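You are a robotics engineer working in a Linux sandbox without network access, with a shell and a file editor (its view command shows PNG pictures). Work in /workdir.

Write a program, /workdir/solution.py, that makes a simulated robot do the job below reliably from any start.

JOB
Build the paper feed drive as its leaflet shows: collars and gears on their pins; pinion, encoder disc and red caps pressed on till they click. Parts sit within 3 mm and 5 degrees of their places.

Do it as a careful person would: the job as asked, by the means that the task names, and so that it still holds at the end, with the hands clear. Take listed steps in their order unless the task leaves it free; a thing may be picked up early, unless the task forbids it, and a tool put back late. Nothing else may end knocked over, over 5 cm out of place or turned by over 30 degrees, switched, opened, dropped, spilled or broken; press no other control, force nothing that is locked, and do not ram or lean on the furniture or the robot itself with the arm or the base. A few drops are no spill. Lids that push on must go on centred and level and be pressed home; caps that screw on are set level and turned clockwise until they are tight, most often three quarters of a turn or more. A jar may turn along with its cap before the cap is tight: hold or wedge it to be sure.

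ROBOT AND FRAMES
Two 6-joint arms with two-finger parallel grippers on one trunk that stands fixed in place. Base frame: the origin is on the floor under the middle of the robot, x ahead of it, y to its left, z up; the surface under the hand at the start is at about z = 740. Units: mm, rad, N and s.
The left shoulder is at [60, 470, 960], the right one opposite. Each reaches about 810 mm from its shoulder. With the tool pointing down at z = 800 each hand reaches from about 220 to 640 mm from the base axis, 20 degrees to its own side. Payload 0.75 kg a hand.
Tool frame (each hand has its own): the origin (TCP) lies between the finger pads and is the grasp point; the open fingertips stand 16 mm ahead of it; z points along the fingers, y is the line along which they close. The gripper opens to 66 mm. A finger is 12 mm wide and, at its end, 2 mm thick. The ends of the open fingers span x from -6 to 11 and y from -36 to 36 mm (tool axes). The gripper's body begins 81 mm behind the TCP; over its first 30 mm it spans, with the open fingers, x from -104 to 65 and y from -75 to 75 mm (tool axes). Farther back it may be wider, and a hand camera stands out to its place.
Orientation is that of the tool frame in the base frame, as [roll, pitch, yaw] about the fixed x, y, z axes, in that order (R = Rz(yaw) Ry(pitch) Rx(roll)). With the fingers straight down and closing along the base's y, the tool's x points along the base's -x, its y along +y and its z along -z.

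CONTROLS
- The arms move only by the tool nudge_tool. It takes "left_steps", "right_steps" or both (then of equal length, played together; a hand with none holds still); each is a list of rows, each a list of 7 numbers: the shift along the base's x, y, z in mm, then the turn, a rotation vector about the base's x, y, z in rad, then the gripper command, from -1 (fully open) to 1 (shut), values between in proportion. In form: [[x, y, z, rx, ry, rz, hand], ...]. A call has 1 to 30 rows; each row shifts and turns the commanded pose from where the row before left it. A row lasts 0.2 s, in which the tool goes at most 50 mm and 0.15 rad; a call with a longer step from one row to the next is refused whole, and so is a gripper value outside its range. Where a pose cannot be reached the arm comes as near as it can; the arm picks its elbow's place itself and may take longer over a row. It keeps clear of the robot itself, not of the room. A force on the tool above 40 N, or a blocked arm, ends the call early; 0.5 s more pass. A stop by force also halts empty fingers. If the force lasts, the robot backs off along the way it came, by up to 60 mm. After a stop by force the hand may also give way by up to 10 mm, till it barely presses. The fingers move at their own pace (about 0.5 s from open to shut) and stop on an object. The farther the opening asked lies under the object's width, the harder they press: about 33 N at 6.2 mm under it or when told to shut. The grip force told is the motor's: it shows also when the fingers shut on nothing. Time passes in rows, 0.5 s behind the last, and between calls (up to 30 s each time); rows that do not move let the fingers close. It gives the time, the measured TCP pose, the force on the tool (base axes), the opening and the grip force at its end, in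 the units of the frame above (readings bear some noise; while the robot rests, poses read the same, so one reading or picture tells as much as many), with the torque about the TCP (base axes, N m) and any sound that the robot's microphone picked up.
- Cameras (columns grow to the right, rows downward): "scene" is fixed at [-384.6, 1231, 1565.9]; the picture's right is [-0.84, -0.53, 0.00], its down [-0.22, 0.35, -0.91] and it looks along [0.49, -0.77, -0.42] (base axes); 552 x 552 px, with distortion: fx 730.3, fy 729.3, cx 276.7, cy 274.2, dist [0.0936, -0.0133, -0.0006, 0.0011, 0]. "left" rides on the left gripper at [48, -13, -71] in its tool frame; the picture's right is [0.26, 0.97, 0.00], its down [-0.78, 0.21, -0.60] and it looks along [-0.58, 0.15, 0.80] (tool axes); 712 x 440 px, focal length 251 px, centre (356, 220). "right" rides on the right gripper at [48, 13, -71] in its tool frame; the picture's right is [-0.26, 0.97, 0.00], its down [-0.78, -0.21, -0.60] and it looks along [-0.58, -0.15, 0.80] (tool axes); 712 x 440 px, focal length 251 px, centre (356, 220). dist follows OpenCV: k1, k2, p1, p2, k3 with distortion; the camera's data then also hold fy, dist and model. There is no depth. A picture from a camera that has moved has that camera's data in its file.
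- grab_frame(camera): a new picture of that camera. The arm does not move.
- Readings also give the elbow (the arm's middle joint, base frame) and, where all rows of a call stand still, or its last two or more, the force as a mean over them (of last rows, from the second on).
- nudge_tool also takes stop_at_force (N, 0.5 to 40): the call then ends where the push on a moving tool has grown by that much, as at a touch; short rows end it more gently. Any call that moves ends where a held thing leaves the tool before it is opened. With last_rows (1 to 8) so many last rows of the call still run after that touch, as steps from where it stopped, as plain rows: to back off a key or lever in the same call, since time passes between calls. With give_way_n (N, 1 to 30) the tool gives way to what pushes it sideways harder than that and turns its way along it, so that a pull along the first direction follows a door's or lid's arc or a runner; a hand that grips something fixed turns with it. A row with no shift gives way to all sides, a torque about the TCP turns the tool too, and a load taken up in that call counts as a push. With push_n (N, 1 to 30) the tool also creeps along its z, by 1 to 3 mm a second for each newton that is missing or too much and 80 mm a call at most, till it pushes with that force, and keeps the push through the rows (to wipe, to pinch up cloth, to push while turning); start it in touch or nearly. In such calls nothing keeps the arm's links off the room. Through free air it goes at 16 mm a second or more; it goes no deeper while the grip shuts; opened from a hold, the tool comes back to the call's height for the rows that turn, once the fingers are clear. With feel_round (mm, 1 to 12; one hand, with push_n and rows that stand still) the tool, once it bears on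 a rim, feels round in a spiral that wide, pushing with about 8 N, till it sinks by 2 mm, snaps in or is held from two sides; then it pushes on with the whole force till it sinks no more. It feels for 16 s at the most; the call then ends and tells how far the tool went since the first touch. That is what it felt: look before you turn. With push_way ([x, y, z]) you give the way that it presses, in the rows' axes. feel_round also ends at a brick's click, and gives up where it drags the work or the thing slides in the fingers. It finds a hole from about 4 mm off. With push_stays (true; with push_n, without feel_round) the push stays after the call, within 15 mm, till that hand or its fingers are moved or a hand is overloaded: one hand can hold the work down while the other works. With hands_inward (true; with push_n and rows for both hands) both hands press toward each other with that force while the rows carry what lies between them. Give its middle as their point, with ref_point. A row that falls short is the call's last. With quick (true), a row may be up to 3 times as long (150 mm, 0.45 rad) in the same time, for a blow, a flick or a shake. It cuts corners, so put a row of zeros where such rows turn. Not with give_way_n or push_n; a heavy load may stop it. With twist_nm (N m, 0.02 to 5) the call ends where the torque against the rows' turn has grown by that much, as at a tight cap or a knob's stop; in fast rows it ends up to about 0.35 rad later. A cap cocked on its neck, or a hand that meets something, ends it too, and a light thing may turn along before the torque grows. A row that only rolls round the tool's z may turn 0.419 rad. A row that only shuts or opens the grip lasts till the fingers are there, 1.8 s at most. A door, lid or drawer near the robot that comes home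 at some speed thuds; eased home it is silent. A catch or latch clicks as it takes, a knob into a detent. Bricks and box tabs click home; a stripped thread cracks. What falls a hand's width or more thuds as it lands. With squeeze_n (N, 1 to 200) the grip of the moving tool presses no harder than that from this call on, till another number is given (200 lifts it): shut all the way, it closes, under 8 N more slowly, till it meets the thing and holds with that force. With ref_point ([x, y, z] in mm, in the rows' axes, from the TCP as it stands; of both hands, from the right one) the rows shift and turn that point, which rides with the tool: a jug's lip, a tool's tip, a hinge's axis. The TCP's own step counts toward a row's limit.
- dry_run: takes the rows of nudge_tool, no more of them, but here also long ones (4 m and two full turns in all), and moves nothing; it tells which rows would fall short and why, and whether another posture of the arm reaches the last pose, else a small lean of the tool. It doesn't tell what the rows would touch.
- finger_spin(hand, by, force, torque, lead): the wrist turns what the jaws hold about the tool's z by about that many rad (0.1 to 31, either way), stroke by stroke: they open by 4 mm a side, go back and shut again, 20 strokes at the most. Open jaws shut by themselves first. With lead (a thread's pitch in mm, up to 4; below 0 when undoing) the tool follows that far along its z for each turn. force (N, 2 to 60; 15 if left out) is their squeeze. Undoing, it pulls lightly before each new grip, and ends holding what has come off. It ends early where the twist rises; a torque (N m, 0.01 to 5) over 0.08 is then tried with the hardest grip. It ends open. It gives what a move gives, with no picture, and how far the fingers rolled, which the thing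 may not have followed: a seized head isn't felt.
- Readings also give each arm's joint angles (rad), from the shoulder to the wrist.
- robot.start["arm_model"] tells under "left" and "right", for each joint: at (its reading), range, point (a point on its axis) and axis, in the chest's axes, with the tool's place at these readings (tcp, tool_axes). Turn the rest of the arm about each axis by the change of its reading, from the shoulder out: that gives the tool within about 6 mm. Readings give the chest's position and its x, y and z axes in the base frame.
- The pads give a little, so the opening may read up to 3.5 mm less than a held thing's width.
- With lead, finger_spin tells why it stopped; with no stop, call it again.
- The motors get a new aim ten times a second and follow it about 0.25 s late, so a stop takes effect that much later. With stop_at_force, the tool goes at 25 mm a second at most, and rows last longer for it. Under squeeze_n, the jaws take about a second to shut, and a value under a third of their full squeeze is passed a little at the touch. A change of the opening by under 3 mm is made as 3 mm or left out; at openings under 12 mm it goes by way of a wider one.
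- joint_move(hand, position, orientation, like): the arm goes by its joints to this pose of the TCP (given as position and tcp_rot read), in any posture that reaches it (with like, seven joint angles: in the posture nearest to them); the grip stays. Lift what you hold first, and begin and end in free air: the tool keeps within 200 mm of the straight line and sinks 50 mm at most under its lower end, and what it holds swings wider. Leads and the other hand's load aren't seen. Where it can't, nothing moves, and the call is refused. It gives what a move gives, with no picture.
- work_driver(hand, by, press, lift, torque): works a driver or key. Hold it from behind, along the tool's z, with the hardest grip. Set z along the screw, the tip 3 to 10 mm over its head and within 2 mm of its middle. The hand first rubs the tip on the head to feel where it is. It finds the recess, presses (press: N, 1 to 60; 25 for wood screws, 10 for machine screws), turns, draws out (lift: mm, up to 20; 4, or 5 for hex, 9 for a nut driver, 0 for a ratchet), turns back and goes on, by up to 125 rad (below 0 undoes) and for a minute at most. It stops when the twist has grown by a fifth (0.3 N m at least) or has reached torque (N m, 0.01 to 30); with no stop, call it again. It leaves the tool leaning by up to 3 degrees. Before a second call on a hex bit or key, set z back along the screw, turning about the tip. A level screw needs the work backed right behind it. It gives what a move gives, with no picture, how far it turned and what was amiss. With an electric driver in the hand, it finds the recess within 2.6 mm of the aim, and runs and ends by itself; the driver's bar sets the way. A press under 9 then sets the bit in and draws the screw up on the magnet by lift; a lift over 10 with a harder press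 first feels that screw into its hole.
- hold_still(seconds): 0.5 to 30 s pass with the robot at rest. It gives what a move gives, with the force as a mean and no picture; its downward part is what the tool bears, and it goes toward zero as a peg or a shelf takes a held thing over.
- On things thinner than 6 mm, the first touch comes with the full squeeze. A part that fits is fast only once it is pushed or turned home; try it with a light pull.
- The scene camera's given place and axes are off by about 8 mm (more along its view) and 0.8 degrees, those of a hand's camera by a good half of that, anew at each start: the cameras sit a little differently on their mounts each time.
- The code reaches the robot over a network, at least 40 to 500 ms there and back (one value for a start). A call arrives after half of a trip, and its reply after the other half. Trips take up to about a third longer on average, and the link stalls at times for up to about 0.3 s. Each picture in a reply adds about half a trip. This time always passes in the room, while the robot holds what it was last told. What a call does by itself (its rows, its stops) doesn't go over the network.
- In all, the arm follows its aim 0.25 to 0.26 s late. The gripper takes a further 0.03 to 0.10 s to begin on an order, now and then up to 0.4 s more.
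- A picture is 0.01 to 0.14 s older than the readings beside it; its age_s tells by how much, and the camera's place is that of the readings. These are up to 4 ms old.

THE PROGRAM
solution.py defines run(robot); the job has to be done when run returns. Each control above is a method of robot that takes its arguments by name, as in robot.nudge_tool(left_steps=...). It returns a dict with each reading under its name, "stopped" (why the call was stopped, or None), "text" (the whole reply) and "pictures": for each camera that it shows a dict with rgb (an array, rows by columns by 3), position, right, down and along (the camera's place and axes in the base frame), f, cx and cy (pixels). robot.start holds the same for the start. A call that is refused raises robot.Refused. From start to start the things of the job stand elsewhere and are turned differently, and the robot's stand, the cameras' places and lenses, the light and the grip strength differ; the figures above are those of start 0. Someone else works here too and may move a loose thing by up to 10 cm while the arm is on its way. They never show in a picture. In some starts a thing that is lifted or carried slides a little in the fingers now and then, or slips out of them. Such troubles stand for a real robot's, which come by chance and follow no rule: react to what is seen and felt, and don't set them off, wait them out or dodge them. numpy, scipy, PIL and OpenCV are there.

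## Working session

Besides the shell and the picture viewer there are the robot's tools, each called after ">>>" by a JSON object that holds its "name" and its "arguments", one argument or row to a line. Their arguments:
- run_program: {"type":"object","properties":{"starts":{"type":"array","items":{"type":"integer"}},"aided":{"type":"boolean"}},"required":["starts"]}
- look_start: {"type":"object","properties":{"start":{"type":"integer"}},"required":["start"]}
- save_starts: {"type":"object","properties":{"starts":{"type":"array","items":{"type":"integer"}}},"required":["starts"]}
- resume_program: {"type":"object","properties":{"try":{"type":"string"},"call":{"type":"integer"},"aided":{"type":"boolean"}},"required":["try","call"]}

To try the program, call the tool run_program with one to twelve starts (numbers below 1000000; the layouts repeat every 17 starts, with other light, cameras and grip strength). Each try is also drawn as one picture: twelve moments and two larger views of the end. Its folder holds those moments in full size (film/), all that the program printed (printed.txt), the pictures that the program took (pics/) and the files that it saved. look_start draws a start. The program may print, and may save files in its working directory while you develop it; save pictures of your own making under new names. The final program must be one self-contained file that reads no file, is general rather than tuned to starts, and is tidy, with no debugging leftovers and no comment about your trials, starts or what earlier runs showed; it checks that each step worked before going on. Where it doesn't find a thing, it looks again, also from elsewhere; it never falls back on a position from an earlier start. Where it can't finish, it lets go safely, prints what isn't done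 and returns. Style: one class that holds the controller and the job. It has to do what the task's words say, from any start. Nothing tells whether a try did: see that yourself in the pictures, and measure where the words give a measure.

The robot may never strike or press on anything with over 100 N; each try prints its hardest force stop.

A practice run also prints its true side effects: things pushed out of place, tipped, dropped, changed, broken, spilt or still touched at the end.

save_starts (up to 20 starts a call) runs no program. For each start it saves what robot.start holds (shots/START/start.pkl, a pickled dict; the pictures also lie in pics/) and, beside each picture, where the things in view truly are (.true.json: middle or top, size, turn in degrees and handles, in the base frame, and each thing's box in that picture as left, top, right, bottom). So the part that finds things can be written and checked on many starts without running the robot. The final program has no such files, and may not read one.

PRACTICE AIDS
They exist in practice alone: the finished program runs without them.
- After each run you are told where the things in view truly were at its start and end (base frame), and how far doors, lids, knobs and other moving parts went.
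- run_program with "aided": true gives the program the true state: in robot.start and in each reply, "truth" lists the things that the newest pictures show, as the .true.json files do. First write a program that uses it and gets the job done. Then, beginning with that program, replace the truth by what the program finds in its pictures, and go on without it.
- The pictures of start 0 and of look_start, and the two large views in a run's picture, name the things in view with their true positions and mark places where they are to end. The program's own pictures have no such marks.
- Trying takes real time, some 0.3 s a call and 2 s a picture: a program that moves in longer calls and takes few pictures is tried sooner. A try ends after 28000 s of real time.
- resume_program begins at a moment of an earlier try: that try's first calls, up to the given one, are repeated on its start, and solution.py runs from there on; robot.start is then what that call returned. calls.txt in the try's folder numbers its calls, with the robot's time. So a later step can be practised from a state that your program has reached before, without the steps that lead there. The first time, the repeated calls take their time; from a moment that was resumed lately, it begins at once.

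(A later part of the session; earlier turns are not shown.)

```bash
cd /workdir && cmp solution.py old/final3.py && wc -l solution.py core.py parts.py main.py && cat main.py
```

```text
  1675 solution.py
   372 core.py
   408 parts.py
   892 main.py
  3347 total
from parts import *
from collections import Counter
from itertools import product
from scipy.ndimage import maximum_filter1d
from scipy.spatial import cKDTree

WIDE_OPEN = 66
LEANS = (0.47, 0.33, 0.56, 0.18, 0.63)
QUARTER = np.pi / 2
BENT_ELBOW = 1.05  # with a straighter arm, joint friction reads as so much force that a firm push is stopped
# Ways to handle a fallen part: the lean of the fingers, its pitch when taken and its pitch when let go.
STANDING_UP = [(0.6, -QUARTER, -0.2), (0.5, -QUARTER, -0.28), (0.38, -QUARTER, -0.36),
               (-0.8, QUARTER, 0.22), (-0.65, QUARTER, 0.34)]
SHIFTING = [(lean, pitch, pitch) for lean in (0.45, 0.15, -0.15, -0.45) for pitch in (-QUARTER, QUARTER)]
MOVING = [(lean, 0.0, 0.0) for lean in (*LEANS, 0.0, -0.3)]
TIPPING = [(0.55, np.pi, -1.9), (0.4, np.pi, -2.0)]
# How far a held part may be from where it is thought to be: shifts and tilts, in its own axes.
JUST_TAKEN, HELD, SLID = (2, 2, .5, .003, .003), (1, 1, .5, .01, .01), (3, 1, 3, .02, .12)
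TRIAL_SHIFTS = ((-0.8, 0), (-1.3, 0), (-0.8, 0.9), (-0.8, -0.9), (-2.2, 0), (0.3, 0), (-1.5, 1.6), (-1.5, -1.6))
STATIONS = [(-70, 40), (-110, 190), (10, 200), (-110, 320), (30, 330)]


def raised(pose, height, way=UP):
    return frame(None, way * height) @ pose


def way_to(pose):
    """From where the fingers come to a pose: from straight above, but lengthwise where the tray overhangs it."""
    tips = carry(pose, FINGER_HULLS[0][0])
    overhung = any(within(tips, front, 999, y0, y1, 12) for front, y0, y1 in PRINTER_TRAY)
    return pose[:3, 2] / pose[2, 2] if overhung else UP


def grip_width(kind):
    return 2 * KINDS[kind].tiers[-1][0] - 1.2


def stroke(kind, room=10):
    """The openings between which the fingers close on a part."""
    return grip_width(kind) + room, grip_width(kind) + 1


def hold_of(kind, lean, pitch=0.0):
    """The pose in the tool frame of a part that is taken with this lean; it stands, lies or is upside down."""
    axes = tool_axes(0.0, lean).T
    tips = np.array([5.0 - 2.0 * np.clip(lean / 0.4, -1, 1), 0, 13])
    if abs(np.sin(pitch)) > 0.5:
        foot = [-7.3 * np.sign(pitch), 0, KINDS[kind].tiers[0][0] - 3.8]
    else:
        foot = [0, 0, height_of(kind) * (abs(pitch) > 1) - KINDS[kind].grip]
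    return frame(axes @ about(1, pitch), tips + axes @ foot)


def footing(kind, hold, pitch):
    """The pose in the tool frame of the ground under a held part when that is pitched by this much."""
    axes, points = hold[:3, :3] @ about(1, -pitch), points_of(Record(kind=kind, pose=hold))
    middle, tips = carry(hold, UP * height_of(kind) / 2), np.array(FINGER_HULLS[0])[:2]
    lowest = min((points @ axes[:, 2]).min(), (tips @ axes[:, 2]).min() - 0.3)
    return frame(axes, middle + axes[:, 2] * (lowest - middle @ axes[:, 2]))


def posed(kind, middle, heading, pitch):
    axes = about(2, heading) @ about(1, pitch)
    return frame(axes, middle - axes[:, 2] * height_of(kind) / 2)


def end_for_end(part):
    return part.pose @ frame(about(1, np.pi), UP * height_of(part.kind))


def release_place(seat):
    """Where the fingers may let a part go: low on the plate the other pins are in their way."""
    return seat + UP * 6 * (seat[2] < 15)


def effort_for(kind):
    return 3.0 if kind in FIRM_FITS else 1.0


def heading_of(tool):
    return np.arctan2(tool[0, 1], -tool[1, 1])


def ground_of(part):
    return np.array([*middle_of(part)[:2], points_of(part)[:, 2].min()])


def points_of(part):
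    return carry(part.pose, np.vstack(skins(part.kind)))


class Job:
    """Controls both arms and does the job. Poses are in the board frame, except an arm's "read" and "aim"."""

    def __init__(self, robot):
        self.robot = robot
        self.arms = [self.start_arm(hand) for hand in SIDE]
        self.busy = self.arms[0]    # the arm that moved last
        self.fitted = []            # parts on their pins, in the leaflet's order
        self.loose = []             # parts that lie about
        self.last_seen = None       # where a part went missing
        self.sought = Counter()     # parts that the last survey did not find
        self.fallen = set()         # kinds of which a part has fallen over
        self.released = None        # the arm and pose that let a part go on its pin, until it is seen there
        self.clicked = False

    # ------------------------------------------------------------ moving

    def start_arm(self, hand):
        """What is known of an arm: its readings, the command it follows, and the errors of both."""
        arm = Record(hand=hand, grip=-1.0, load=None, away=False, white=np.zeros(3))
        self.note(arm, self.robot.start)
        arm.aim, arm.give = self.resting_aim(arm), np.ones(7)
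        arm.give_doubt = np.diag(np.array([1.5, 1.5, 2, .004, .004, .005, .15, .3, .12, .2, .3, .3, .3]) ** 2)
        mount = camera_mount(hand)
        arm.mount = inv(align(make_view(self.robot.start["pictures"][hand]), lambda eye: finger_outline(arm.opening),
                              inv(mount), mount[:3, 3], [4, 4, 4, .005, .005, .005], search=45).pose)
        arm.state, arm.doubt, arm.looked = np.zeros(10), None, inverse(hand, arm.read)
        return arm

    def resting_aim(self, arm):
        """The command that an arm follows at the start and after a stop: one that just bears its weight."""
        q = inverse(arm.hand, arm.read)
        return forward(arm.hand, q + 0.88 * sag_and_slack(arm.hand, q)[0])[0]

    def note(self, arm, reply):
        axes = Rotation.from_euler("xyz", reply[arm.hand + "_tcp_rot"]).as_matrix()
        arm.read, arm.opening = frame(axes, reply[arm.hand + "_position"]), reply[arm.hand + "_grip_width"]

    def board(self, arm):
        """The board's pose in the base frame. The state holds six joint offsets, then its place and yaw."""
        return frame(about(2, arm.state[9]), arm.state[6:9])

    def pose_at(self, arm, q):
        return inv(self.board(arm)) @ forward(arm.hand, q + arm.state[:6])[0]

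    def tool(self, arm):
        """Where the tool truly is, in the board frame."""
        return self.pose_at(arm, inverse(arm.hand, arm.read))

    def joints(self, arm, pose):
        return inverse(arm.hand, self.board(arm) @ pose) - arm.state[:6]

    def send(self, arm, aims):
        """Commands one pose for each row; tells whether the robot stopped short."""
        self.busy = arm
        for first in range(0, len(aims), 30):
            path = [arm.aim] + aims[first:first + 30]
            rows = [[*map(float, step_of(b @ inv(a), a[:3, 3])), arm.grip] for a, b in zip(path, path[1:])]
            reply = self.robot.nudge_tool(**{arm.hand + "_steps": rows})
            arm.aim = path[-1]
            self.note(arm, reply)
            self.clicked |= "snap" in reply["text"] or "click" in reply["text"]
            if reply["stopped"]:
                arm.aim = self.resting_aim(arm)
                arm.give_doubt[:6, :6] += np.diag(np.array([4, 4, 6, .01, .01, .01]) ** 2)
            if arm.load is not None and arm.opening < grip_width(arm.load.kind) - 4:
                kind, arm.load, self.last_seen = arm.load.kind, None, self.tool(arm)[:3, 3]
                self.fallen.add(kind)
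                raise RuntimeError(f"the {kind} slipped out of the fingers")
            if reply["stopped"]:
                return True
        return False

    def timed(self, arm, corners, pace):
        """Poses along a path through joint space, one for each row, slow at both ends."""
        fine = np.vstack([np.linspace(a, b, 2 + int(np.abs(b - a).max() / 0.1)) for a, b in zip(corners, corners[1:])])
        poses = [forward(arm.hand, q)[0] for q in fine]
        steps = np.array([step_of(b @ inv(a), a[:3, 3]) for a, b in zip(poses, poses[1:])])
        length = np.r_[0, np.cumsum(np.maximum(np.linalg.norm(steps[:, :3], axis=1),
                                               290 * np.linalg.norm(steps[:, 3:], axis=1)) + 1e-6)]
        strides = []
        while sum(strides) < length[-1]:
            count = len(strides) + 1
            strides = [min(pace, 15.0 * (i + 1), 3.5 * (count - i) ** 1.5) for i in range(count)]
        marks = np.cumsum(strides) * length[-1] / sum(strides)
        return [forward(arm.hand, [np.interp(mark, length, column) for column in fine.T])[0] for mark in marks]

    def aim_for(self, arm, q, way=0.0):
        """The joint command that holds the arm at q, having come there moving the given way."""
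        sag, slack = sag_and_slack(arm.hand, q)
        return q + arm.give[0] * sag + way * arm.give[1:] * slack

    def drive(self, arm, legs, pace=38.0, free=True):
        """Moves through legs of joint angles, slowing between them; a free move also refines the arm's model."""
        q, last, aims = inverse(arm.hand, arm.read), inverse(arm.hand, arm.aim), []
        for leg in legs:
            corners = []
            for goal in leg:
                change, way = goal - q, np.clip((goal - q) / CREEP, -1, 1)
                corners += [self.aim_for(arm, q, way), self.aim_for(arm, goal, way)]
                q = goal
            aims += self.timed(arm, [last, corners[0]], 38.0)[:-1] if np.abs(corners[0] - last).max() > 0.045 else []
            aims += [forward(arm.hand, corners[0])[0]] + self.timed(arm, corners, pace)
            last = corners[-1]
        arm.away = False
        stopped = self.send(arm, aims + [aims[-1], forward(arm.hand, self.aim_for(arm, q))[0]])
        shortfall = np.linalg.norm((forward(arm.hand, q)[0] - arm.read)[:3, 3])
        if free and (stopped or shortfall > 15 and self.tool(arm)[2, 3] < 70):
            raise RuntimeError(f"the {arm.hand} arm was stopped on its way")
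        if free:
            self.learn(arm, q, change, way, len(aims))

    def learn(self, arm, goal, change, way, rows):
        """Corrects the assumed command, sag and friction by how far a move fell short (a Kalman update)."""
        (pose, slope), (sag, slack) = forward(arm.hand, goal), sag_and_slack(arm.hand, goal)
        miss = slope @ (goal - inverse(arm.hand, arm.read))
        effect = np.c_[-np.eye(6, 3), -np.vstack([np.zeros((3, 3)), pose[:3, :3]]), slope @ sag, slope * way * slack]
        stuck = slope * (0.0007 + 1.5 * slack * np.exp(-np.abs(change) / 0.003))
        arm.give_doubt[:6, :6] += np.diag(JITTER ** 2) * 0.015 * rows
        spread = effect @ arm.give_doubt @ effect.T + np.diag(JITTER ** 2) + stuck @ stuck.T
        surprise = max(1.0, miss @ np.linalg.solve(spread, miss) / 25)
        gain = arm.give_doubt @ effect.T @ np.linalg.inv(spread * surprise)
        step = gain @ miss
        arm.give_doubt -= gain @ effect @ arm.give_doubt
        if surprise > 3:
            unexplained = np.linalg.solve(effect[:, :6], miss)
            arm.give_doubt[:6, :6] += np.outer(unexplained, unexplained)
        arm.give = np.clip(arm.give + step[6:], 0.4, 1.8)
        arm.aim = frame(arm.aim[:3, :3] @ turn(step[3:6]), arm.aim[:3, 3] + step[:3])

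    def move(self, arm, pose, pace=38.0, free=True):
        """Moves the tool straight to a nearby pose in the board frame."""
        start = self.tool(arm)
        step = step_of(pose @ inv(start), start[:3, 3])
        shares = np.linspace(0, 1, 2 + int(np.linalg.norm(step[:3]) / 25))[1:]
        leg = [self.joints(arm, shifted(share * step, start[:3, 3]) @ start) for share in shares]
        self.drive(arm, [leg], pace, free)

    def travel(self, arm, pose):
        """Goes up as far as is needed to pass over everything, across, and straight down to the pose."""
        start, obstacles = self.tool(arm), self.obstacles()
        a, b = self.joints(arm, start), self.joints(arm, pose)
        count = 2 + int(max(np.linalg.norm((pose - start)[:3, 3]) / 25, np.abs(b - a).max() / 0.2))
        stations = [self.pose_at(arm, q) for q in np.linspace(a, b, count)]
        opening, heights = max(arm.opening, 33 * (1 - arm.grip)), []
        for station, height in zip(stations, np.linspace(start[2, 3], pose[2, 3], count)):
            while height < 260 and self.clearance(arm, raised(station, height - station[2, 3]), opening, obstacles,
                                                  arm.load, floor=20) < 14:
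                height += 4
            heights.append(height)
        level = np.minimum(np.maximum.accumulate(heights), np.maximum.accumulate(heights[::-1])[::-1])
        level = np.minimum(maximum_filter1d(level, 3), max(heights))
        across = [self.joints(arm, raised(station, z - station[2, 3])) for station, z in zip(stations, level)]
        legs = [across[1:]]
        if level[0] > start[2, 3] + 3:
            legs.insert(0, [self.joints(arm, raised(start, (level[0] - start[2, 3]) / 2)), across[0]])
        if level[-1] > pose[2, 3] + 0.5:
            legs.append([self.joints(arm, raised(pose, (level[-1] - pose[2, 3]) / 2)), b])
        self.drive(arm, legs)

    def settle(self, arm, pose, tolerance):
        """Moves to a nearby pose, again and again until the tool lies closely above or on it."""
        for _ in range(4):
            self.move(arm, pose, pace=12)
            if np.linalg.norm((self.tool(arm) - pose)[:3, 3] * [1, 1, 0.5]) < tolerance:
                break

    def push(self, arm, pose, force, sway=0.0):
        """Bears down with a force, over or under a pose: each joint's aim lies off by its torque.

        Swaying that force outward and inward by some share of it frees a part that jams on its pin.
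        """
        q = self.joints(arm, raised(pose, (self.tool(arm) - pose)[2, 3]))
        tool, slope = forward(arm.hand, q)
        outward = unit((tool[:3, 3] - shoulder(arm.hand)) * [1, 1, 0])
        resting, aims = self.aim_for(arm, q, np.clip(-force * slope[2] / 200, -1, 1)), [arm.aim]
        for share in (0, sway, -sway, 0) if sway else (0,):
            aim = resting + force * (share * outward - UP) @ slope[:3] / STIFFNESS
            aims += self.timed(arm, [inverse(arm.hand, aims[-1]), aim], 8)
            aims += aims[-1:] * 2
        self.send(arm, aims[1:])

    def ease(self, arm):
        """Takes the force off and leaves the tool where it is."""
        eased = self.aim_for(arm, inverse(arm.hand, arm.read))
        self.send(arm, self.timed(arm, [inverse(arm.hand, arm.aim), eased], 15))

    def set_grip(self, arm, opening):
        arm.grip = float(np.clip(1 - opening / 33, -1, 1))
        self.send(arm, [arm.aim])

    # ------------------------------------------------------------ room to move

    def obstacles(self, but=None):
        return np.vstack([furniture()] + [points_of(part) for part in self.fitted + self.loose if part is not but])

    def clearance(self, arm, pose, opening, obstacles, load=None, floor=None):
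        """How far the hand and its load stay from the obstacles, from the robot's stand and from a floor."""
        solids = hand_solids(*np.rint(np.atleast_1d(opening))) + ([] if load is None else [load.solid])
< truncated lines 297-616 >
... @ inv(part.pose) @ pose, seen.pose
            gap = self.clearance(arm, pose, (arm.opening, width + 1), self.obstacles(part))
            if gap < -1 or strain(self.joints(arm, pose)) > 1.6:
                raise RuntimeError(f"there is no room to take the {kind} this way")
            self.settle(arm, raised(pose, height, way), 1.2 + 0.15 * height)
        self.move(arm, pose, pace=8, free=False)
        self.set_grip(arm, 0)
        tool = self.tool(arm)
        load = Record(kind=kind, pose=inv(tool) @ posed(kind, middle_of(part), heading_of(tool), pitch), reversed=False)
        if abs(arm.opening - width) > 3 or self.fit_load(arm, load, self.look(arm), JUST_TAKEN) < 0.36:
            self.doubt_part(part, f"the fingers did not close on the {kind}")
        arm.load, self.loose = load, [other for other in self.loose if other is not part]
        self.back_out(arm)

    def back_out(self, arm):
        """Draws the hand out from under the tray, if it is there."""
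        tool = self.tool(arm)
        if way_to(tool) is not UP:
            self.move(arm, raised(tool, 8, way_to(tool) * [5, 5, 1]), pace=8, free=False)

    def doubt_part(self, part, why):
        part.sure, self.last_seen = False, middle_of(part)
        raise RuntimeError(why)

    def fit_load(self, arm, load, view, doubt=HELD):
        """Measures how a part sits between the fingers, allowing that it may have slid; gives the fit's support."""
        fit = fit_held(view, load, arm.mount, arm.opening, doubt)
        if fit.support < 0.45:
            slid = fit_held(view, load, arm.mount, arm.opening, SLID)
            fit = slid if slid.support > fit.support + 0.22 else fit
        if fit.support > 0.36:
            load.pose = arm.mount @ fit.pose
        load.solid = ConvexHull(points_of(load))
        return fit.support

    def load_at(self, arm):
        return carry(self.tool(arm), arm.load.pose[:3, 3])

    def holding(self, arm, place, like):
        """The tool pose, headed like another one, that has the held part upright at a place."""
        return frame(about(2, heading_of(like)), place) @ inv(arm.load.pose)

    def let_go(self, arm, room):
        """Opens the fingers by some room and lifts them off."""
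        width, arm.load = arm.opening if arm.load is None else grip_width(arm.load.kind), None
        self.set_grip(arm, width + room)
        self.move(arm, raised(self.tool(arm), 12), pace=8, free=False)

    def set_down(self, arm, spot, heading, pitch):
        """Puts the held part on a free spot of the mat, pitched by so much; it then tips to its nearest rest."""
        kind, ground = arm.load.kind, frame(about(2, heading), spot)
        self.travel(arm, raised(ground @ inv(footing(kind, arm.load.pose, pitch)), 30))
        view = self.look(arm)
        self.fit_load(arm, arm.load, view)
        self.scan(arm, view)
        pose = ground @ inv(footing(kind, arm.load.pose, pitch))
        if self.clearance(arm, pose, arm.opening + 10, self.obstacles(), arm.load) < 1:
            raise RuntimeError(f"there is no room to set the {kind} down")
        self.settle(arm, raised(pose, 5), 2.5)
        self.move(arm, raised(pose, -2), pace=4, free=False)
        rest = QUARTER * round(pitch / QUARTER)
        middle = carry(self.tool(arm) @ arm.load.pose, UP * height_of(kind) / 2)
        middle[2] = KINDS[kind].tiers[0][0] if abs(rest) == QUARTER else height_of(kind) / 2
        part = Record(kind=kind, pose=posed(kind, middle, heading, rest + np.pi * arm.load.reversed), sure=pitch == 0)
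        self.loose.append(part)
        self.last_seen = middle
        self.let_go(arm, 10)
        self.move(arm, raised(self.tool(arm), 45))
        self.scan(arm, self.look(arm))
        return part

    def sink(self, arm, goal, like):
        """Lowers the held part along its pin by short ways, with a light straight push where it sticks."""
        pushes, stride = [2.5, 4.0], 8.0
        while self.load_at(arm)[2] > goal[2] + 2.5:
            level = self.load_at(arm)[2]
            target = max(goal[2], level - stride)
            self.move(arm, self.holding(arm, [*goal[:2], target], like), pace=6, free=False)
            place, stride = self.load_at(arm), 16.0
            if place[2] > (level + target) / 2 and place[2] > goal[2] + 2.5:
                if not pushes or np.linalg.norm((place - goal)[:2]) > 3:
                    break
                self.push(arm, self.holding(arm, goal, like), pushes.pop(0))
                stride = 8.0

    def thread(self, arm, pin, seat):
        """Lowers the held part lightly onto a pin, from slightly different places until it slides down; presses it."""
        kind, top = arm.load.kind, np.array([*PINS[pin][:2], PLATE_TOP + PINS[pin][2] + 1.5])
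        obstacles, opening, outward = self.obstacles(), grip_width(kind) + 7, about(2, self.bearing(arm, top))
        lowest, deep = release_place(seat), max(top[2] - 9, seat[2] + 5)
        _, like = self.best_pose(arm, arm.load.pose, lowest, opening, obstacles, effort=effort_for(kind))
        self.travel(arm, self.holding(arm, top + UP * 12, like))
        for attempt, shift in enumerate(TRIAL_SHIFTS):
            self.fit_load(arm, arm.load, self.look(arm), SLID if attempt == 5 else HELD)
            pose = self.holding(arm, lowest, like)
            if self.clearance(arm, pose, arm.opening, obstacles) < 0 or strain(self.joints(arm, pose)) > 1.6:
                raise RuntimeError(f"the {kind} has shifted too far in the fingers")
            aim = self.holding(arm, top + outward[:, :2] @ shift, like)
            self.settle(arm, raised(aim, 3), 0.9)
            self.move(arm, raised(aim, -6), pace=4, free=False)
            if 1.5 < top[2] - self.load_at(arm)[2] < 4.5:
                self.push(arm, self.holding(arm, top, like), 2.5)
            if top[2] - self.load_at(arm)[2] > 4.0:
                goal = seat + UP * (kind not in PRESS_FITS)
                while (goal[2] < lowest[2] + 9
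                       and self.clearance(arm, self.holding(arm, goal, like), opening, obstacles) < 1.5):
                    goal = goal + 2 * UP
                self.sink(arm, goal, like)
                on_pin = self.load_at(arm)[2] < deep and np.linalg.norm((self.load_at(arm) - top)[:2]) < 3.5
                if on_pin and goal[2] == seat[2]:
                    self.press(arm, self.holding(arm, seat, like), (4,) if kind in FIRM_FITS else (7, 10, 13, 16))
                if self.clicked or on_pin and self.load_at(arm)[2] < deep + 1:
                    return
            self.move(arm, raised(aim, 6), pace=12, free=False)
        arm.load.reversed = self.may_be_reversed(kind) and not KINDS[kind].bored
        raise RuntimeError(f"the {kind} would not go onto its pin")

    def may_be_reversed(self, kind):
        """Both ends of some parts look alike: after a fall, only trying one tells which way up it is."""
        return kind in self.fallen and len(KINDS[kind].tiers) == 1

    def press(self, arm, pose, forces, sway=0.0):
        """Pushes down at a pose, harder and harder, until something clicks or the tool slides or backs off."""
        for force in forces:
            off = (self.tool(arm) - pose)[:3, 3]
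            if self.clicked or np.hypot(*off[:2]) > 4.5 or off[2] > 8:
                break
            self.push(arm, pose, force, sway * (force > 7))
        self.ease(arm)

    def press_on_top(self, arm, part, height, forces):
        """Presses a part down its pin with the fingertips, on both sides of the pin if that stands out."""
        top, choices = part.pose[:3, 3] + UP * (height + height_of(part.kind)), []
        obstacles = self.obstacles(part)
        obstacles = obstacles[np.linalg.norm((obstacles - top)[:, :2], axis=1) > PIN_RADIUS + 1]
        for lean in (*LEANS, 0.7):
            tips = frame(tool_axes(0.0, lean).T, FINGER_HULLS[0][1])
            cost, pose = self.best_pose(arm, tips, top, 15, obstacles, effort=effort_for(part.kind))
            choices.append((cost + 0.3 * lean, pose))
        pose = min(choices, key=lambda choice: choice[0])[1]
        arm.grip = 1 - 14 / 33
        self.travel(arm, raised(pose, 16))
        self.look(arm)
        self.settle(arm, raised(pose, 3.5), 0.9)
        self.set_grip(arm, 2 * PIN_RADIUS + 1.5 if KINDS[part.kind].bored else 0)
        self.move(arm, raised(pose, -2), pace=4, free=False)
        self.press(arm, pose, forces, sway=0.25)
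        self.let_go(arm, 7)

    def inspect(self, arm, part, pin, like):
        """How high over its seat a part sits, or None if it is not on its pin; a second look is from elsewhere."""
        self.travel(arm, frame(like[:3, :3], part.pose[:3, 3] + UP * 75 - 65 * about(2, heading_of(like))[:, 0]))
        view = self.look(arm)
        height = height_on_pin(view, part, pin, self.fitted[:-1])
        if height is None or height > 3.5:
            self.travel(arm, self.viewpoint(arm, middle_of(part), 140, 0.6)[1])
            view = self.look(arm)
            height = height_on_pin(view, part, pin, self.fitted[:-1])
        self.scan(arm, view)
        return height

    def mount(self, arm, pin, seat):
        """Puts the held part on its pin and lets go; one that slips out over the pin may have slid down it."""
        self.clicked = False
        try:
            self.thread(arm, pin, seat)
        except RuntimeError as trouble:
            if arm.load is not None or np.linalg.norm((self.tool(arm)[:3, 3] - seat)[:2]) > 15:
                raise
            print(trouble)
        self.released = arm, self.tool(arm)
        self.let_go(arm, 7)

    def confirm(self, arm, like, kind, pin, seat):
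        """Counts a part as fitted once it has clicked or is seen at its seat, pressing it home first if need be."""
        part, height = Record(kind=kind, pose=frame(None, seat), home=False), None
        self.call_on(arm)
        self.fitted.append(part)
        try:
            height = self.drive_home(arm, part, pin, like)
        except RuntimeError as trouble:
            print(trouble)
        if not self.clicked and (height is None or height > 3.5):
            self.fitted.pop()
            self.last_seen = seat
            raise RuntimeError(f"the {kind} does not sit on its pin")
        self.released, part.home = None, self.clicked or kind not in PRESS_FITS
        if not part.home and self.may_be_reversed(kind):
            self.loose.append(Record(kind=kind, pose=end_for_end(self.fitted.pop()), sure=True))

    def drive_home(self, arm, part, pin, like):
        """Inspects a part on its pin, pressing on its top while it is not home; gives its height over the seat."""
        clicks, height = part.kind in PRESS_FITS, self.inspect(arm, part, pin, like)
        for _ in range(2 if self.may_be_reversed(part.kind) else 5):
            if self.clicked or height is None or height < 3.5 and not clicks:
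                break
            self.press_on_top(arm, part, max(height, 0), (2.5, 6, 9, 11, 13, 16, 19, 22) if clicks else (2.5, 5, 8))
            height = self.inspect(arm, part, pin, like)
        return height

    def recover(self, arm):
        """Brings a hand into the free, empty, after something went wrong."""
        if arm.doubt is None:
            return
        if arm.load is None and arm.grip > 0.9:
            self.set_grip(arm, arm.opening + 10)
        self.back_out(arm)
        tool = self.tool(arm)
        if tool[2, 3] < 75:
            self.move(arm, raised(tool, 80 - tool[2, 3]), pace=12, free=False)
        self.move(arm, raised(self.tool(arm), 10), pace=12)
        if arm.load is not None:
            kind, choices = arm.load.kind, []
            for spot, pitch in product(self.free_spots(arm.load)[:14], (0.0, -0.25, 0.25, -QUARTER, QUARTER)):
                ground = footing(kind, arm.load.pose, pitch)
                cost, pose = self.best_pose(arm, ground, spot, arm.opening + 14, self.obstacles())
                choices.append((cost + np.linalg.norm(spot) / 600 + 0.5 * abs(pitch), spot, heading_of(pose), pitch))
            self.set_down(arm, *min(choices, key=lambda choice: choice[0])[1:]).sure = False

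    # ------------------------------------------------------------ the job

    def advance(self, failures):
        """Makes one move toward the leaflet's next step."""
        kind, pin, level = LEAFLET[len(self.fitted)]
        seat = np.array([*PINS[pin][:2], PLATE_TOP + level])
        if self.arms[1].doubt is None:
            for arm in self.arms:
                self.park(arm)
            self.call_on(self.arms[1])
        if kind in self.missing() or self.missing() - self.sought:
            self.survey(210 - 30 * (failures % 3), 0.3 * (failures % 2))
        self.sought = self.missing()
        if self.arms[0].doubt is None:
            self.call_on(self.arms[0])
        if self.released is not None and failures < 4:
            self.loose = [part for part in self.loose if np.linalg.norm((middle_of(part) - seat)[:2]) > 6]
            if kind in self.missing():
                self.confirm(*self.released, kind, pin, seat)
                return
        self.released = None
        plan = self.plan(kind, seat)
        if not upright(plan.part):
            self.fallen.add(plan.part.kind)
        self.take(plan.arm, plan.part, plan.pose, plan.pitch)
        if plan.spot is None:
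            self.mount(plan.arm, pin, seat)
            self.confirm(*self.released, kind, pin, seat)
        else:
            self.set_down(plan.arm, plan.spot, plan.heading, plan.pitch_after)

    def build(self):
        """Works through the leaflet, and gives up only on a step that goes wrong again and again."""
        moves, failures, troubled = 0, 0, False
        while len(self.fitted) < len(LEAFLET) and moves < 20 and failures < 10:
            done = len(self.fitted)
            try:
                if troubled:
                    self.recover(self.busy)
                troubled = False
                self.advance(failures)
            except Exception as trouble:
                print(trouble)
                troubled = True
            moves, failures = (0, 0) if len(self.fitted) > done else (moves + 1, failures + troubled)
        self.finish(troubled)

    def finish(self, troubled):
        """Leaves the hands empty and clear, and tells what is not done."""
        for _ in range(3):
            try:
                if troubled:
                    self.recover(self.busy)
                for arm in sorted(self.arms, key=lambda arm: arm is not self.busy):
                    self.park(arm)
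                break
            except Exception as trouble:
                print(trouble)
                troubled = True
        for step, (kind, pin, _) in enumerate(LEAFLET):
            if step >= len(self.fitted):
                print(f"not done: the {kind} is not on the {pin} pin")
            elif not self.fitted[step].home:
                print(f"not done: the {kind} on the {pin} pin has not clicked")
```

```bash
cd /workdir && cat runs/040_start7015/printed.txt | head -20; grep -n -i "snap\|click" runs/040_start7015/calls.txt | cut -c1-260 | tail -5; wc -l runs/040_start7015/calls.txt; tail -45 runs/040_start7015/calls.txt | cut -c1-230
```

```text
the retaining cap slipped out of the fingers
678 runs/040_start7015/calls.txt
634 1143.9 s nudge_tool
635 1148.9 s nudge_tool
636 1149.0 s grab_frame
637 1151.0 s nudge_tool
638 1151.1 s grab_frame
639 1153.0 s nudge_tool
640 1154.4 s nudge_tool
641 1155.4 s nudge_tool
642 1155.5 s grab_frame
643 1162.5 s nudge_tool
644 1169.1 s nudge_tool
645 1170.0 s nudge_tool
646 1170.0 s grab_frame
647 1171.9 s nudge_tool
648 1173.8 s nudge_tool
649 1175.5 s nudge_tool
650 1177.1 s nudge_tool
651 1178.9 s nudge_tool
652 1180.1 s nudge_tool
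653 1181.1 s nudge_tool
654 1182.9 s nudge_tool
655 1185.9 s nudge_tool
656 1186.0 s grab_frame
657 1192.9 s nudge_tool
658 1198.3 s nudge_tool
659 1198.6 s grab_frame
660 1200.5 s nudge_tool
661 1201.9 s nudge_tool
662 1202.9 s nudge_tool
663 1204.5 s nudge_tool
664 1206.3 s nudge_tool
665 1207.7 s nudge_tool
666 1211.5 s nudge_tool
667 1215.4 s nudge_tool
668 1219.2 s nudge_tool
669 1223.2 s nudge_tool
670 1227.2 s nudge_tool
671 1229.0 s nudge_tool
672 1229.9 s nudge_tool
673 1231.8 s nudge_tool
674 1238.5 s nudge_tool
675 1244.0 s nudge_tool
676 1244.1 s grab_frame
677 1251.0 s nudge_tool
678 1255.6 s nudge_tool
```

```bash
cd /workdir && sed -n 295,618p main.py
```

```text
        body = carry(pose, np.vstack([solid.points for solid in solids[2:4]]))
        gaps += [(body[:, 2] - PLATE_TOP * on_plate(body, 15)).min() - 4,
                 50 if floor is None else corners[:, 2].min() - floor]
        body = carry(self.board(arm), body)
        gaps += [np.maximum(body[:, 0] - STAND_FRONT, body[:, 2] - STAND_TOP).min() - 12,
                 np.linalg.norm(body[:, :2] - shoulder(arm.hand)[:2], axis=1).min() - 125]
        return min(gaps)

    def bearing(self, arm, point):
        """The heading from the shoulder to a point, in the board frame."""
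        x, y, _ = point - carry(inv(self.board(arm)), shoulder(arm.hand))
        return np.arctan2(y, x)

    # ------------------------------------------------------------ looking

    def viewpoint(self, arm, target, height, slant=0.0):
        """An easy pose from which the hand camera has the target well above the fingers in its picture."""
        choices = []
        for lean, aside, sideways in product((0.2, 0.35, 0.5, 0.65), (0.25, 0.5, 0.8, 1.2), {slant, -slant}):
            pose = frame(tool_axes(self.bearing(arm, target) + aside * SIDE[arm.hand], lean))
            ray = (pose @ arm.mount)[:3, :3] @ [sideways, 0.25 * min(sideways * SIDE[arm.hand], 0) - 0.42, 1]
            pose[:3, 3] = target + ray * height / ray[2] - carry(pose, arm.mount[:3, 3])
            gap = self.clearance(arm, pose, WIDE_OPEN, furniture(), floor=15)
            choices.append((strain(self.joints(arm, pose)) + max(0, 25 - gap) / 10 + 0.1 * aside - 0.3 * lean, pose))
        return min(choices, key=lambda choice: choice[0])

    def picture(self, arm):
        view = make_view(self.robot.grab_frame(camera=arm.hand)["pictures"][arm.hand])
        mask_fingers(view, arm.mount, arm.opening)
        return view

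    def locate(self, arm, view, start=None):
        """Corrects the arm's joint offsets by how the board fits the picture (a Kalman update), if it does."""
        tool, axes, q = self.tool(arm), self.board(arm)[:3, :3], inverse(arm.hand, arm.read)
        slope = forward(arm.hand, q)[1]
        slope = np.c_[np.vstack([axes.T @ slope[:3], axes.T @ slope[3:]]), np.vstack([-axes.T, np.zeros((3, 3))]),
                      -np.r_[np.cross(UP, tool[:3, 3]), UP]]
        gone, arm.looked = min(np.linalg.norm(q - arm.looked), 1.5), q
        arm.doubt[:6, :6] += np.diag((np.array([1, 2, 2, 3, 3, 3]) * (0.0003 + 0.0012 * gone)) ** 2)
        doubt = slope @ arm.doubt @ slope.T + np.diag(np.array([.3, .3, .3, .002, .002, .002]) ** 2)
        expected = inv(tool @ arm.mount)
        blockers = [c for part in self.loose for c in cylinders_of(part.kind, ground_of(part), -2)]
        if arm.load is not None:
            blockers += cylinders_of(arm.load.kind, carry(tool, arm.load.pose[:3, 3]), -2)
        search = 0 if start is not None else int(np.clip(8 * np.trace(doubt) ** 0.5, 8, 36))
        fit = align(view, lambda eye: board_outline(eye, self.fitted, blockers), expected, tool[:3, 3], doubt,
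                    search, start, noise=2.0)
        good = fit.support > 0.3 and fit.count > 12
        if good:
            gain = arm.doubt @ slope.T @ np.linalg.inv(doubt)
            arm.state = arm.state - gain @ step_of(inv(expected) @ fit.pose, tool[:3, 3])
            arm.doubt = arm.doubt - gain @ (doubt - np.linalg.inv(fit.information + np.linalg.inv(doubt))) @ gain.T
        view.pose = inv(self.tool(arm) @ arm.mount)
        return good

    def look(self, arm):
        view = self.picture(arm)
        self.locate(arm, view)
        mat = mat_tone(view)
        if mat is not None:
            arm.white = mat - [0, 0.36, 0]
        sort_colours(view, arm.white)
        return view

    def find_board(self, arm):
        """Looks down at the table from one place after another until mat and plate are recognised."""
        side = SIDE[arm.hand]
        for x, y, heading in ((370, 120, -0.55), (330, 220, -0.45), (420, 60, -0.6), (400, 330, -0.1), (330, 60, -0.7)):
            self.drive(arm, [[inverse(arm.hand, frame(tool_axes(heading * side, 0.62), [x, y * side, 965]))]])
            view = self.picture(arm)
            camera = arm.read @ arm.mount
            rough = find_mat(view, camera)
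            if rough is None:
                continue
            fit = align(view, lambda eye: board_outline(eye, []), inv(camera) @ rough, np.zeros(3),
                        [8, 8, 12, .05, .05, .03], search=24)
            if fit.support < 0.5 or fit.count < 250:
                continue
            arm.state = np.r_[np.zeros(6), rough[:3, 3], np.arctan2(rough[1, 0], rough[0, 0])]
            arm.doubt = np.diag(np.array([.015, .025, .025, .035, .035, .035, 30, 30, 5, .06]) ** 2)
            if self.locate(arm, view, fit.pose):
                self.locate(arm, view, fit.pose)
                return
            arm.doubt = None
        raise RuntimeError("the plate was not found")

    def park(self, arm):
        """Takes a hand to its own side, high over the table."""
        if not arm.away:
            side = SIDE[arm.hand]
            home = frame(tool_axes(0.25 * side, 0.35), [370, 400 * side, 950])
            if arm.doubt is None:
                aside = frame(arm.read[:3, :3], [340, 400 * side, max(arm.read[2, 3], 990)])
                self.drive(arm, [[inverse(arm.hand, aside), inverse(arm.hand, home)]])
            else:
                self.travel(arm, inv(self.board(arm)) @ home)
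            arm.away = True

    def call_on(self, arm):
        """Gives one arm the table to itself."""
        for other in self.arms:
            if other is not arm:
                self.park(other)
        if arm.doubt is None:
            self.find_board(arm)
            self.scan(arm, self.look(arm))

    # ------------------------------------------------------------ finding the parts

    def scan(self, arm, view):
        """Brings the list of loose parts up to date with a picture."""
        things = self.loose + self.fitted
        if arm.load is not None:
            things = things + [Record(kind=arm.load.kind, pose=self.tool(arm) @ arm.load.pose)]
        masks = [silhouette(view, thing, 2.0) for thing in things]
        layers, explained, kept = np.sum(masks, axis=0), view.free == 0, []
        for part, mask in zip(self.loose, masks):
            seen = match(view, part, layers > mask) if mask.any() else None
            if seen and seen.seen > 0.6 and seen.fill < 0.3:
                self.last_seen = middle_of(part)
            else:
                kept.append(part)
                explained |= mask & part.sure
        for mask in masks[len(self.loose):]:
            explained |= mask
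        for part in new_parts(view, explained, self.needed()):
            for other in self.loose:
                if (other.kind == part.kind and np.linalg.norm(middle_of(other) - middle_of(part)) < 25
                        and other.pose[:3, 2] @ part.pose[:3, 2] < -0.7):
                    part.pose = end_for_end(part)
            kept = [other for other in kept if np.linalg.norm(middle_of(other) - middle_of(part)) > 12] + [part]
        self.loose = kept

    def needed(self):
        return Counter(kind for kind, _, _ in LEAFLET[len(self.fitted):])

    def missing(self):
        return self.needed() - Counter(part.kind for part in self.loose if part.sure)

    def look_at(self, target, height, slant=0.0):
        """Looks at a place with the hand that has it easiest; one that is at work already is preferred."""
        choices = [(*self.viewpoint(arm, target, height, slant), arm) for arm in self.arms if arm.doubt is not None]
        _, pose, arm = min(choices, key=lambda choice: choice[0] + 0.7 * choice[2].away)
        self.call_on(arm)
        arm.grip = -1.0
        self.travel(arm, pose)
        view = self.look(arm)
        self.scan(arm, view)
        return view

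    def look_closer(self):
        """Takes a close look from the side at each part that could be taken for another."""
        for slant in (0.6, 0.85):
            for part in [part for part in self.loose if not part.sure]:
                if self.missing() and any(part is other for other in self.loose):
                    self.look_at(middle_of(part), 150, slant)

    def survey(self, height, slant=0.0):
        """Looks over the mat and round it, first where a part was last seen, until none is missing."""
        spots = [np.array([x, y * side, 0.0]) for side in (-1, 1) for x, y in STATIONS[::side]]
        if self.last_seen is not None:
            near = self.last_seen * [1, 1, 0]
            spots = [near] + sorted(spots, key=lambda spot: np.linalg.norm(spot - near))
        for spot in spots:
            if not self.missing():
                break
            if spot[1] > 0 and self.arms[0].doubt is None:
                self.call_on(self.arms[0])
            self.look_at(spot, height, slant)
            if not self.missing() - Counter(part.kind for part in self.loose if not part.sure):
                self.look_closer()
        self.look_closer()

    # ------------------------------------------------------------ planning

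    def best_pose(self, arm, ground, place, opening, obstacles, headings=None, effort=0.0):
        """The easiest tool pose that has a level frame, given in the tool's, at a place; a cost over 1 is too high.

        The more effort is to be spent there, the more a straight elbow counts against a pose.
        """
        near = obstacles[np.linalg.norm(obstacles - place, axis=1) < 190]
        side, backward = SIDE[arm.hand], ground[2, 0] < -0.05
        outward, best = self.bearing(arm, place) + np.pi * backward, (np.inf, None)
        if headings is None:
            asides, liking = sorted(np.arange(-2.4, 2.5, 0.13), key=lambda aside: abs(aside - 0.4)), 1.0
        else:
            asides, liking = (side * (np.array(headings) - outward) + np.pi) % (2 * np.pi) - np.pi, 0.2
        for aside in asides:
            pose = frame(about(2, outward + aside * side), place) @ inv(ground)
            cost = liking * (0.1 * abs(aside - 0.4) + 0.35 * (aside < 0 and not backward))
            if cost < best[0]:
                cost += 0.7 * max(strain(self.joints(arm, raised(pose, z))) for z in (0, 50))
            if cost < best[0]:
                cost += 0.03 * max(0.0, 5.5 - self.clearance(arm, pose, opening, near)) ** 2
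            cost += max(0.0, 1 - cost) * np.clip(effort * (BENT_ELBOW - self.joints(arm, pose)[2]), 0, 0.95)
            if cost < best[0]:
                best = cost, pose
        return best

    def ways(self, kind, place, opening, obstacles, among=None, effort=0.0, limit=1.0):
        """For each arm and lean that can hold a part upright at a place: the cost and the tool's pose."""
        found = {}
        for index, lean in product(range(len(self.arms)), LEANS) if among is None else among:
            cost, pose = self.best_pose(self.arms[index], hold_of(kind, lean), place, opening, obstacles, None, effort)
            if cost < limit:
                found[index, lean] = Record(cost=cost + 0.4 * abs(lean - LEANS[0]), pose=pose)
        return found

    def ways_to_take(self, part, among=None):
        return self.ways(part.kind, part.pose[:3, 3], stroke(part.kind), self.obstacles(part), among)

    def free_spots(self, part):
        """Places on the mat with room for a part, the roomiest first."""
        spots = ground_grid(MAT[0] + 20, MAT[1] - 20, MAT[2] + 20, MAT[3] - 20, 8).reshape(-1, 3)
        spots = spots[~on_plate(spots)]
        room = cKDTree(self.obstacles(part)[:, :2]).query(spots[:, :2])[0]
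        for other in self.loose:
            room[np.linalg.norm(spots - middle_of(other) * [1, 1, 0], axis=1) < 25] *= other is part
        chosen = []
        for index in np.argsort(-room):
            apart = all(np.linalg.norm(spots[index] - spot) > 35 for spot in chosen)
            if apart and room[index] > KINDS[part.kind].tiers[0][0] + 7:
                chosen.append(spots[index])
        return chosen

    def relays(self, part, at_pin, seat):
        """Plans that set a standing part down where an arm can take it to its pin."""
        kind, taking, obstacles, plans = part.kind, self.ways_to_take(part), self.obstacles(part), []
        for spot in sorted(self.free_spots(part), key=lambda spot: abs(spot[1] - seat[1]))[:12] if taking else []:
            onward = self.ways(kind, spot, grip_width(kind) + 14, obstacles, at_pin)
            for key, way in self.ways(kind, spot, grip_width(kind) + 14, obstacles, taking).items() if onward else []:
                cost = 0.4 + way.cost + taking[key].cost + min(onward[k].cost + at_pin[k].cost for k in onward)
                plans.append(Record(cost=cost, arm=self.arms[key[0]], part=part, pose=taking[key].pose,
                                    pitch=0.0, spot=spot, heading=heading_of(way.pose), pitch_after=0.0))
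        return plans

    def turnings(self, part, choices, dodges=((0, 0),)):
        """Plans that take a part in one of these ways and let it go on a free spot well within the arm's reach."""
        kind, axis, obstacles, plans = part.kind, part.pose[:3, 2], self.obstacles(part), []
        spots = self.free_spots(part)[:14]
        for arm, (lean, pitch, pitch_after) in product(self.arms, choices):
            hold, takings = hold_of(kind, lean, pitch), []
            headings = [np.arctan2(axis[1], axis[0]) + np.pi * (pitch < 0)] if abs(axis[2]) < 0.5 else None
            for ahead, up in dodges:
                ground = footing(kind, hold, pitch) @ frame(None, [-ahead, 0, -up])
                cost, pose = self.best_pose(arm, ground, ground_of(part), stroke(kind), obstacles, headings)
                takings.append((cost + 0.025 * abs(ahead) + 0.04 * up, pose))
            cost, pose = min(takings, key=lambda taking: taking[0])
            for spot in spots if cost < 1.2 else []:
                foot_outward = self.bearing(arm, spot) + np.pi * (np.sin(pitch_after) > 0) + np.linspace(-0.8, 0.8, 7)
                putting, put = self.best_pose(arm, footing(kind, hold, pitch_after), spot, grip_width(kind) + 14,
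                                              obstacles, foot_outward if pitch == pitch_after != 0 else None)
                reach = np.linalg.norm((carry(self.board(arm), spot) - shoulder(arm.hand))[:2])
                if putting < 1:
                    plans.append(Record(cost=cost + putting + abs(reach - 470) / 400 + 0.15 * arm.away,
                                        arm=arm, part=part, pose=pose, pitch=pitch,
                                        spot=spot, heading=heading_of(put), pitch_after=pitch_after))
        return plans

    def options(self, kind, seat):
        """Lists of plans for a part of this kind, from the most direct to the most roundabout."""
        at_pin = self.ways(kind, release_place(seat), grip_width(kind) + 7, self.obstacles(),
                           effort=effort_for(kind), limit=1.6)
        limit = max(1.0, min((way.cost for way in at_pin.values()), default=0) + 0.3)
        at_pin = {key: way for key, way in at_pin.items() if way.cost < limit}
        parts = [part for part in self.loose if part.kind == kind and part.sure]
        standing = [part for part in parts if upright(part)]
        plans = [Record(cost=way.cost + at_pin[key].cost + 0.15 * self.arms[key[0]].away, arm=self.arms[key[0]],
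                        part=part, pose=way.pose, pitch=0.0, spot=None)
                 for part in standing for key, way in self.ways_to_take(part, at_pin).items()]
        for part in standing:
            if all(plan.cost > 0.8 for plan in plans):
                plans += self.relays(part, at_pin, seat)
        yield plans
        for part in standing:
            yield self.turnings(part, MOVING, list(product((0, -2.5, 2.5), (0, 2, min(height_of(kind) - 5.5, 4.5)))))
        for part in parts:
            if abs(part.pose[2, 2]) < 0.5:
                yield self.turnings(part, STANDING_UP)
                yield self.turnings(part, SHIFTING, list(product((0, -2.5, 2.5, -5, 5), (0, 1.5))))
            elif not upright(part):
                yield self.turnings(part, TIPPING)
        for part in parts:
            for other in sorted(self.loose, key=lambda other: np.linalg.norm(middle_of(other) - middle_of(part)))[1:4]:
                if other.sure and upright(other) and np.linalg.norm(middle_of(other) - middle_of(part)) < 70:
                    yield self.turnings(other, MOVING)

    def plan(self, kind, seat):
        """Which part to take, with which arm and pose, and where to set it down unless it goes to its pin."""
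        for plans in self.options(kind, seat):
            if plans:
                return min(plans, key=lambda plan: plan.cost)
        for part in self.loose:
            part.sure &= part.kind != kind
        raise RuntimeError(f"no way was found to take the {kind} to its pin")

    # ------------------------------------------------------------ handling

    def take(self, arm, part, pose, pitch):
        """Closes in on a part, looking twice on the way, and grips it."""
        kind, width, way = part.kind, grip_width(part.kind), way_to(pose)
        roomy = self.clearance(arm, pose, width + 15, self.obstacles(part)) > 3.5
        self.call_on(arm)
        arm.grip = 1 - (width + (15 if roomy else 10)) / 33
        self.travel(arm, raised(pose, 42, way))
        for height in (16, 2.5):
            view = self.look(arm)
            self.scan(arm, view)
            seen = fit_again(view, part)
            otherwise = fit_otherwise(view, seen)
            if otherwise.score > max(seen.score + 0.1, 0.66):
                part.pose = otherwise.pose
                raise RuntimeError(f"the {kind} does not rest as it seemed to")
            if seen.score < 0.55 or not any(part is other for other in self.loose):
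                self.doubt_part(part, f"the {kind} is no longer where it was")
            pose, part.pose = seen.pose @ inv(part.pose) @ pose, seen.pose
            gap = self.clearance(arm, pose, (arm.opening, width + 1), self.obstacles(part))
            if gap < -1 or strain(self.joints(arm, pose)) > 1.6:
                raise RuntimeError(f"there is no room to take the {kind} this way")
            self.settle(arm, raised(pose, height, way), 1.2 + 0.15 * height)
        self.move(arm, pose, pace=8, free=False)
        self.set_grip(arm, 0)
        tool = self.tool(arm)
        load = Record(kind=kind, pose=inv(tool) @ posed(kind, middle_of(part), heading_of(tool), pitch), reversed=False)
```

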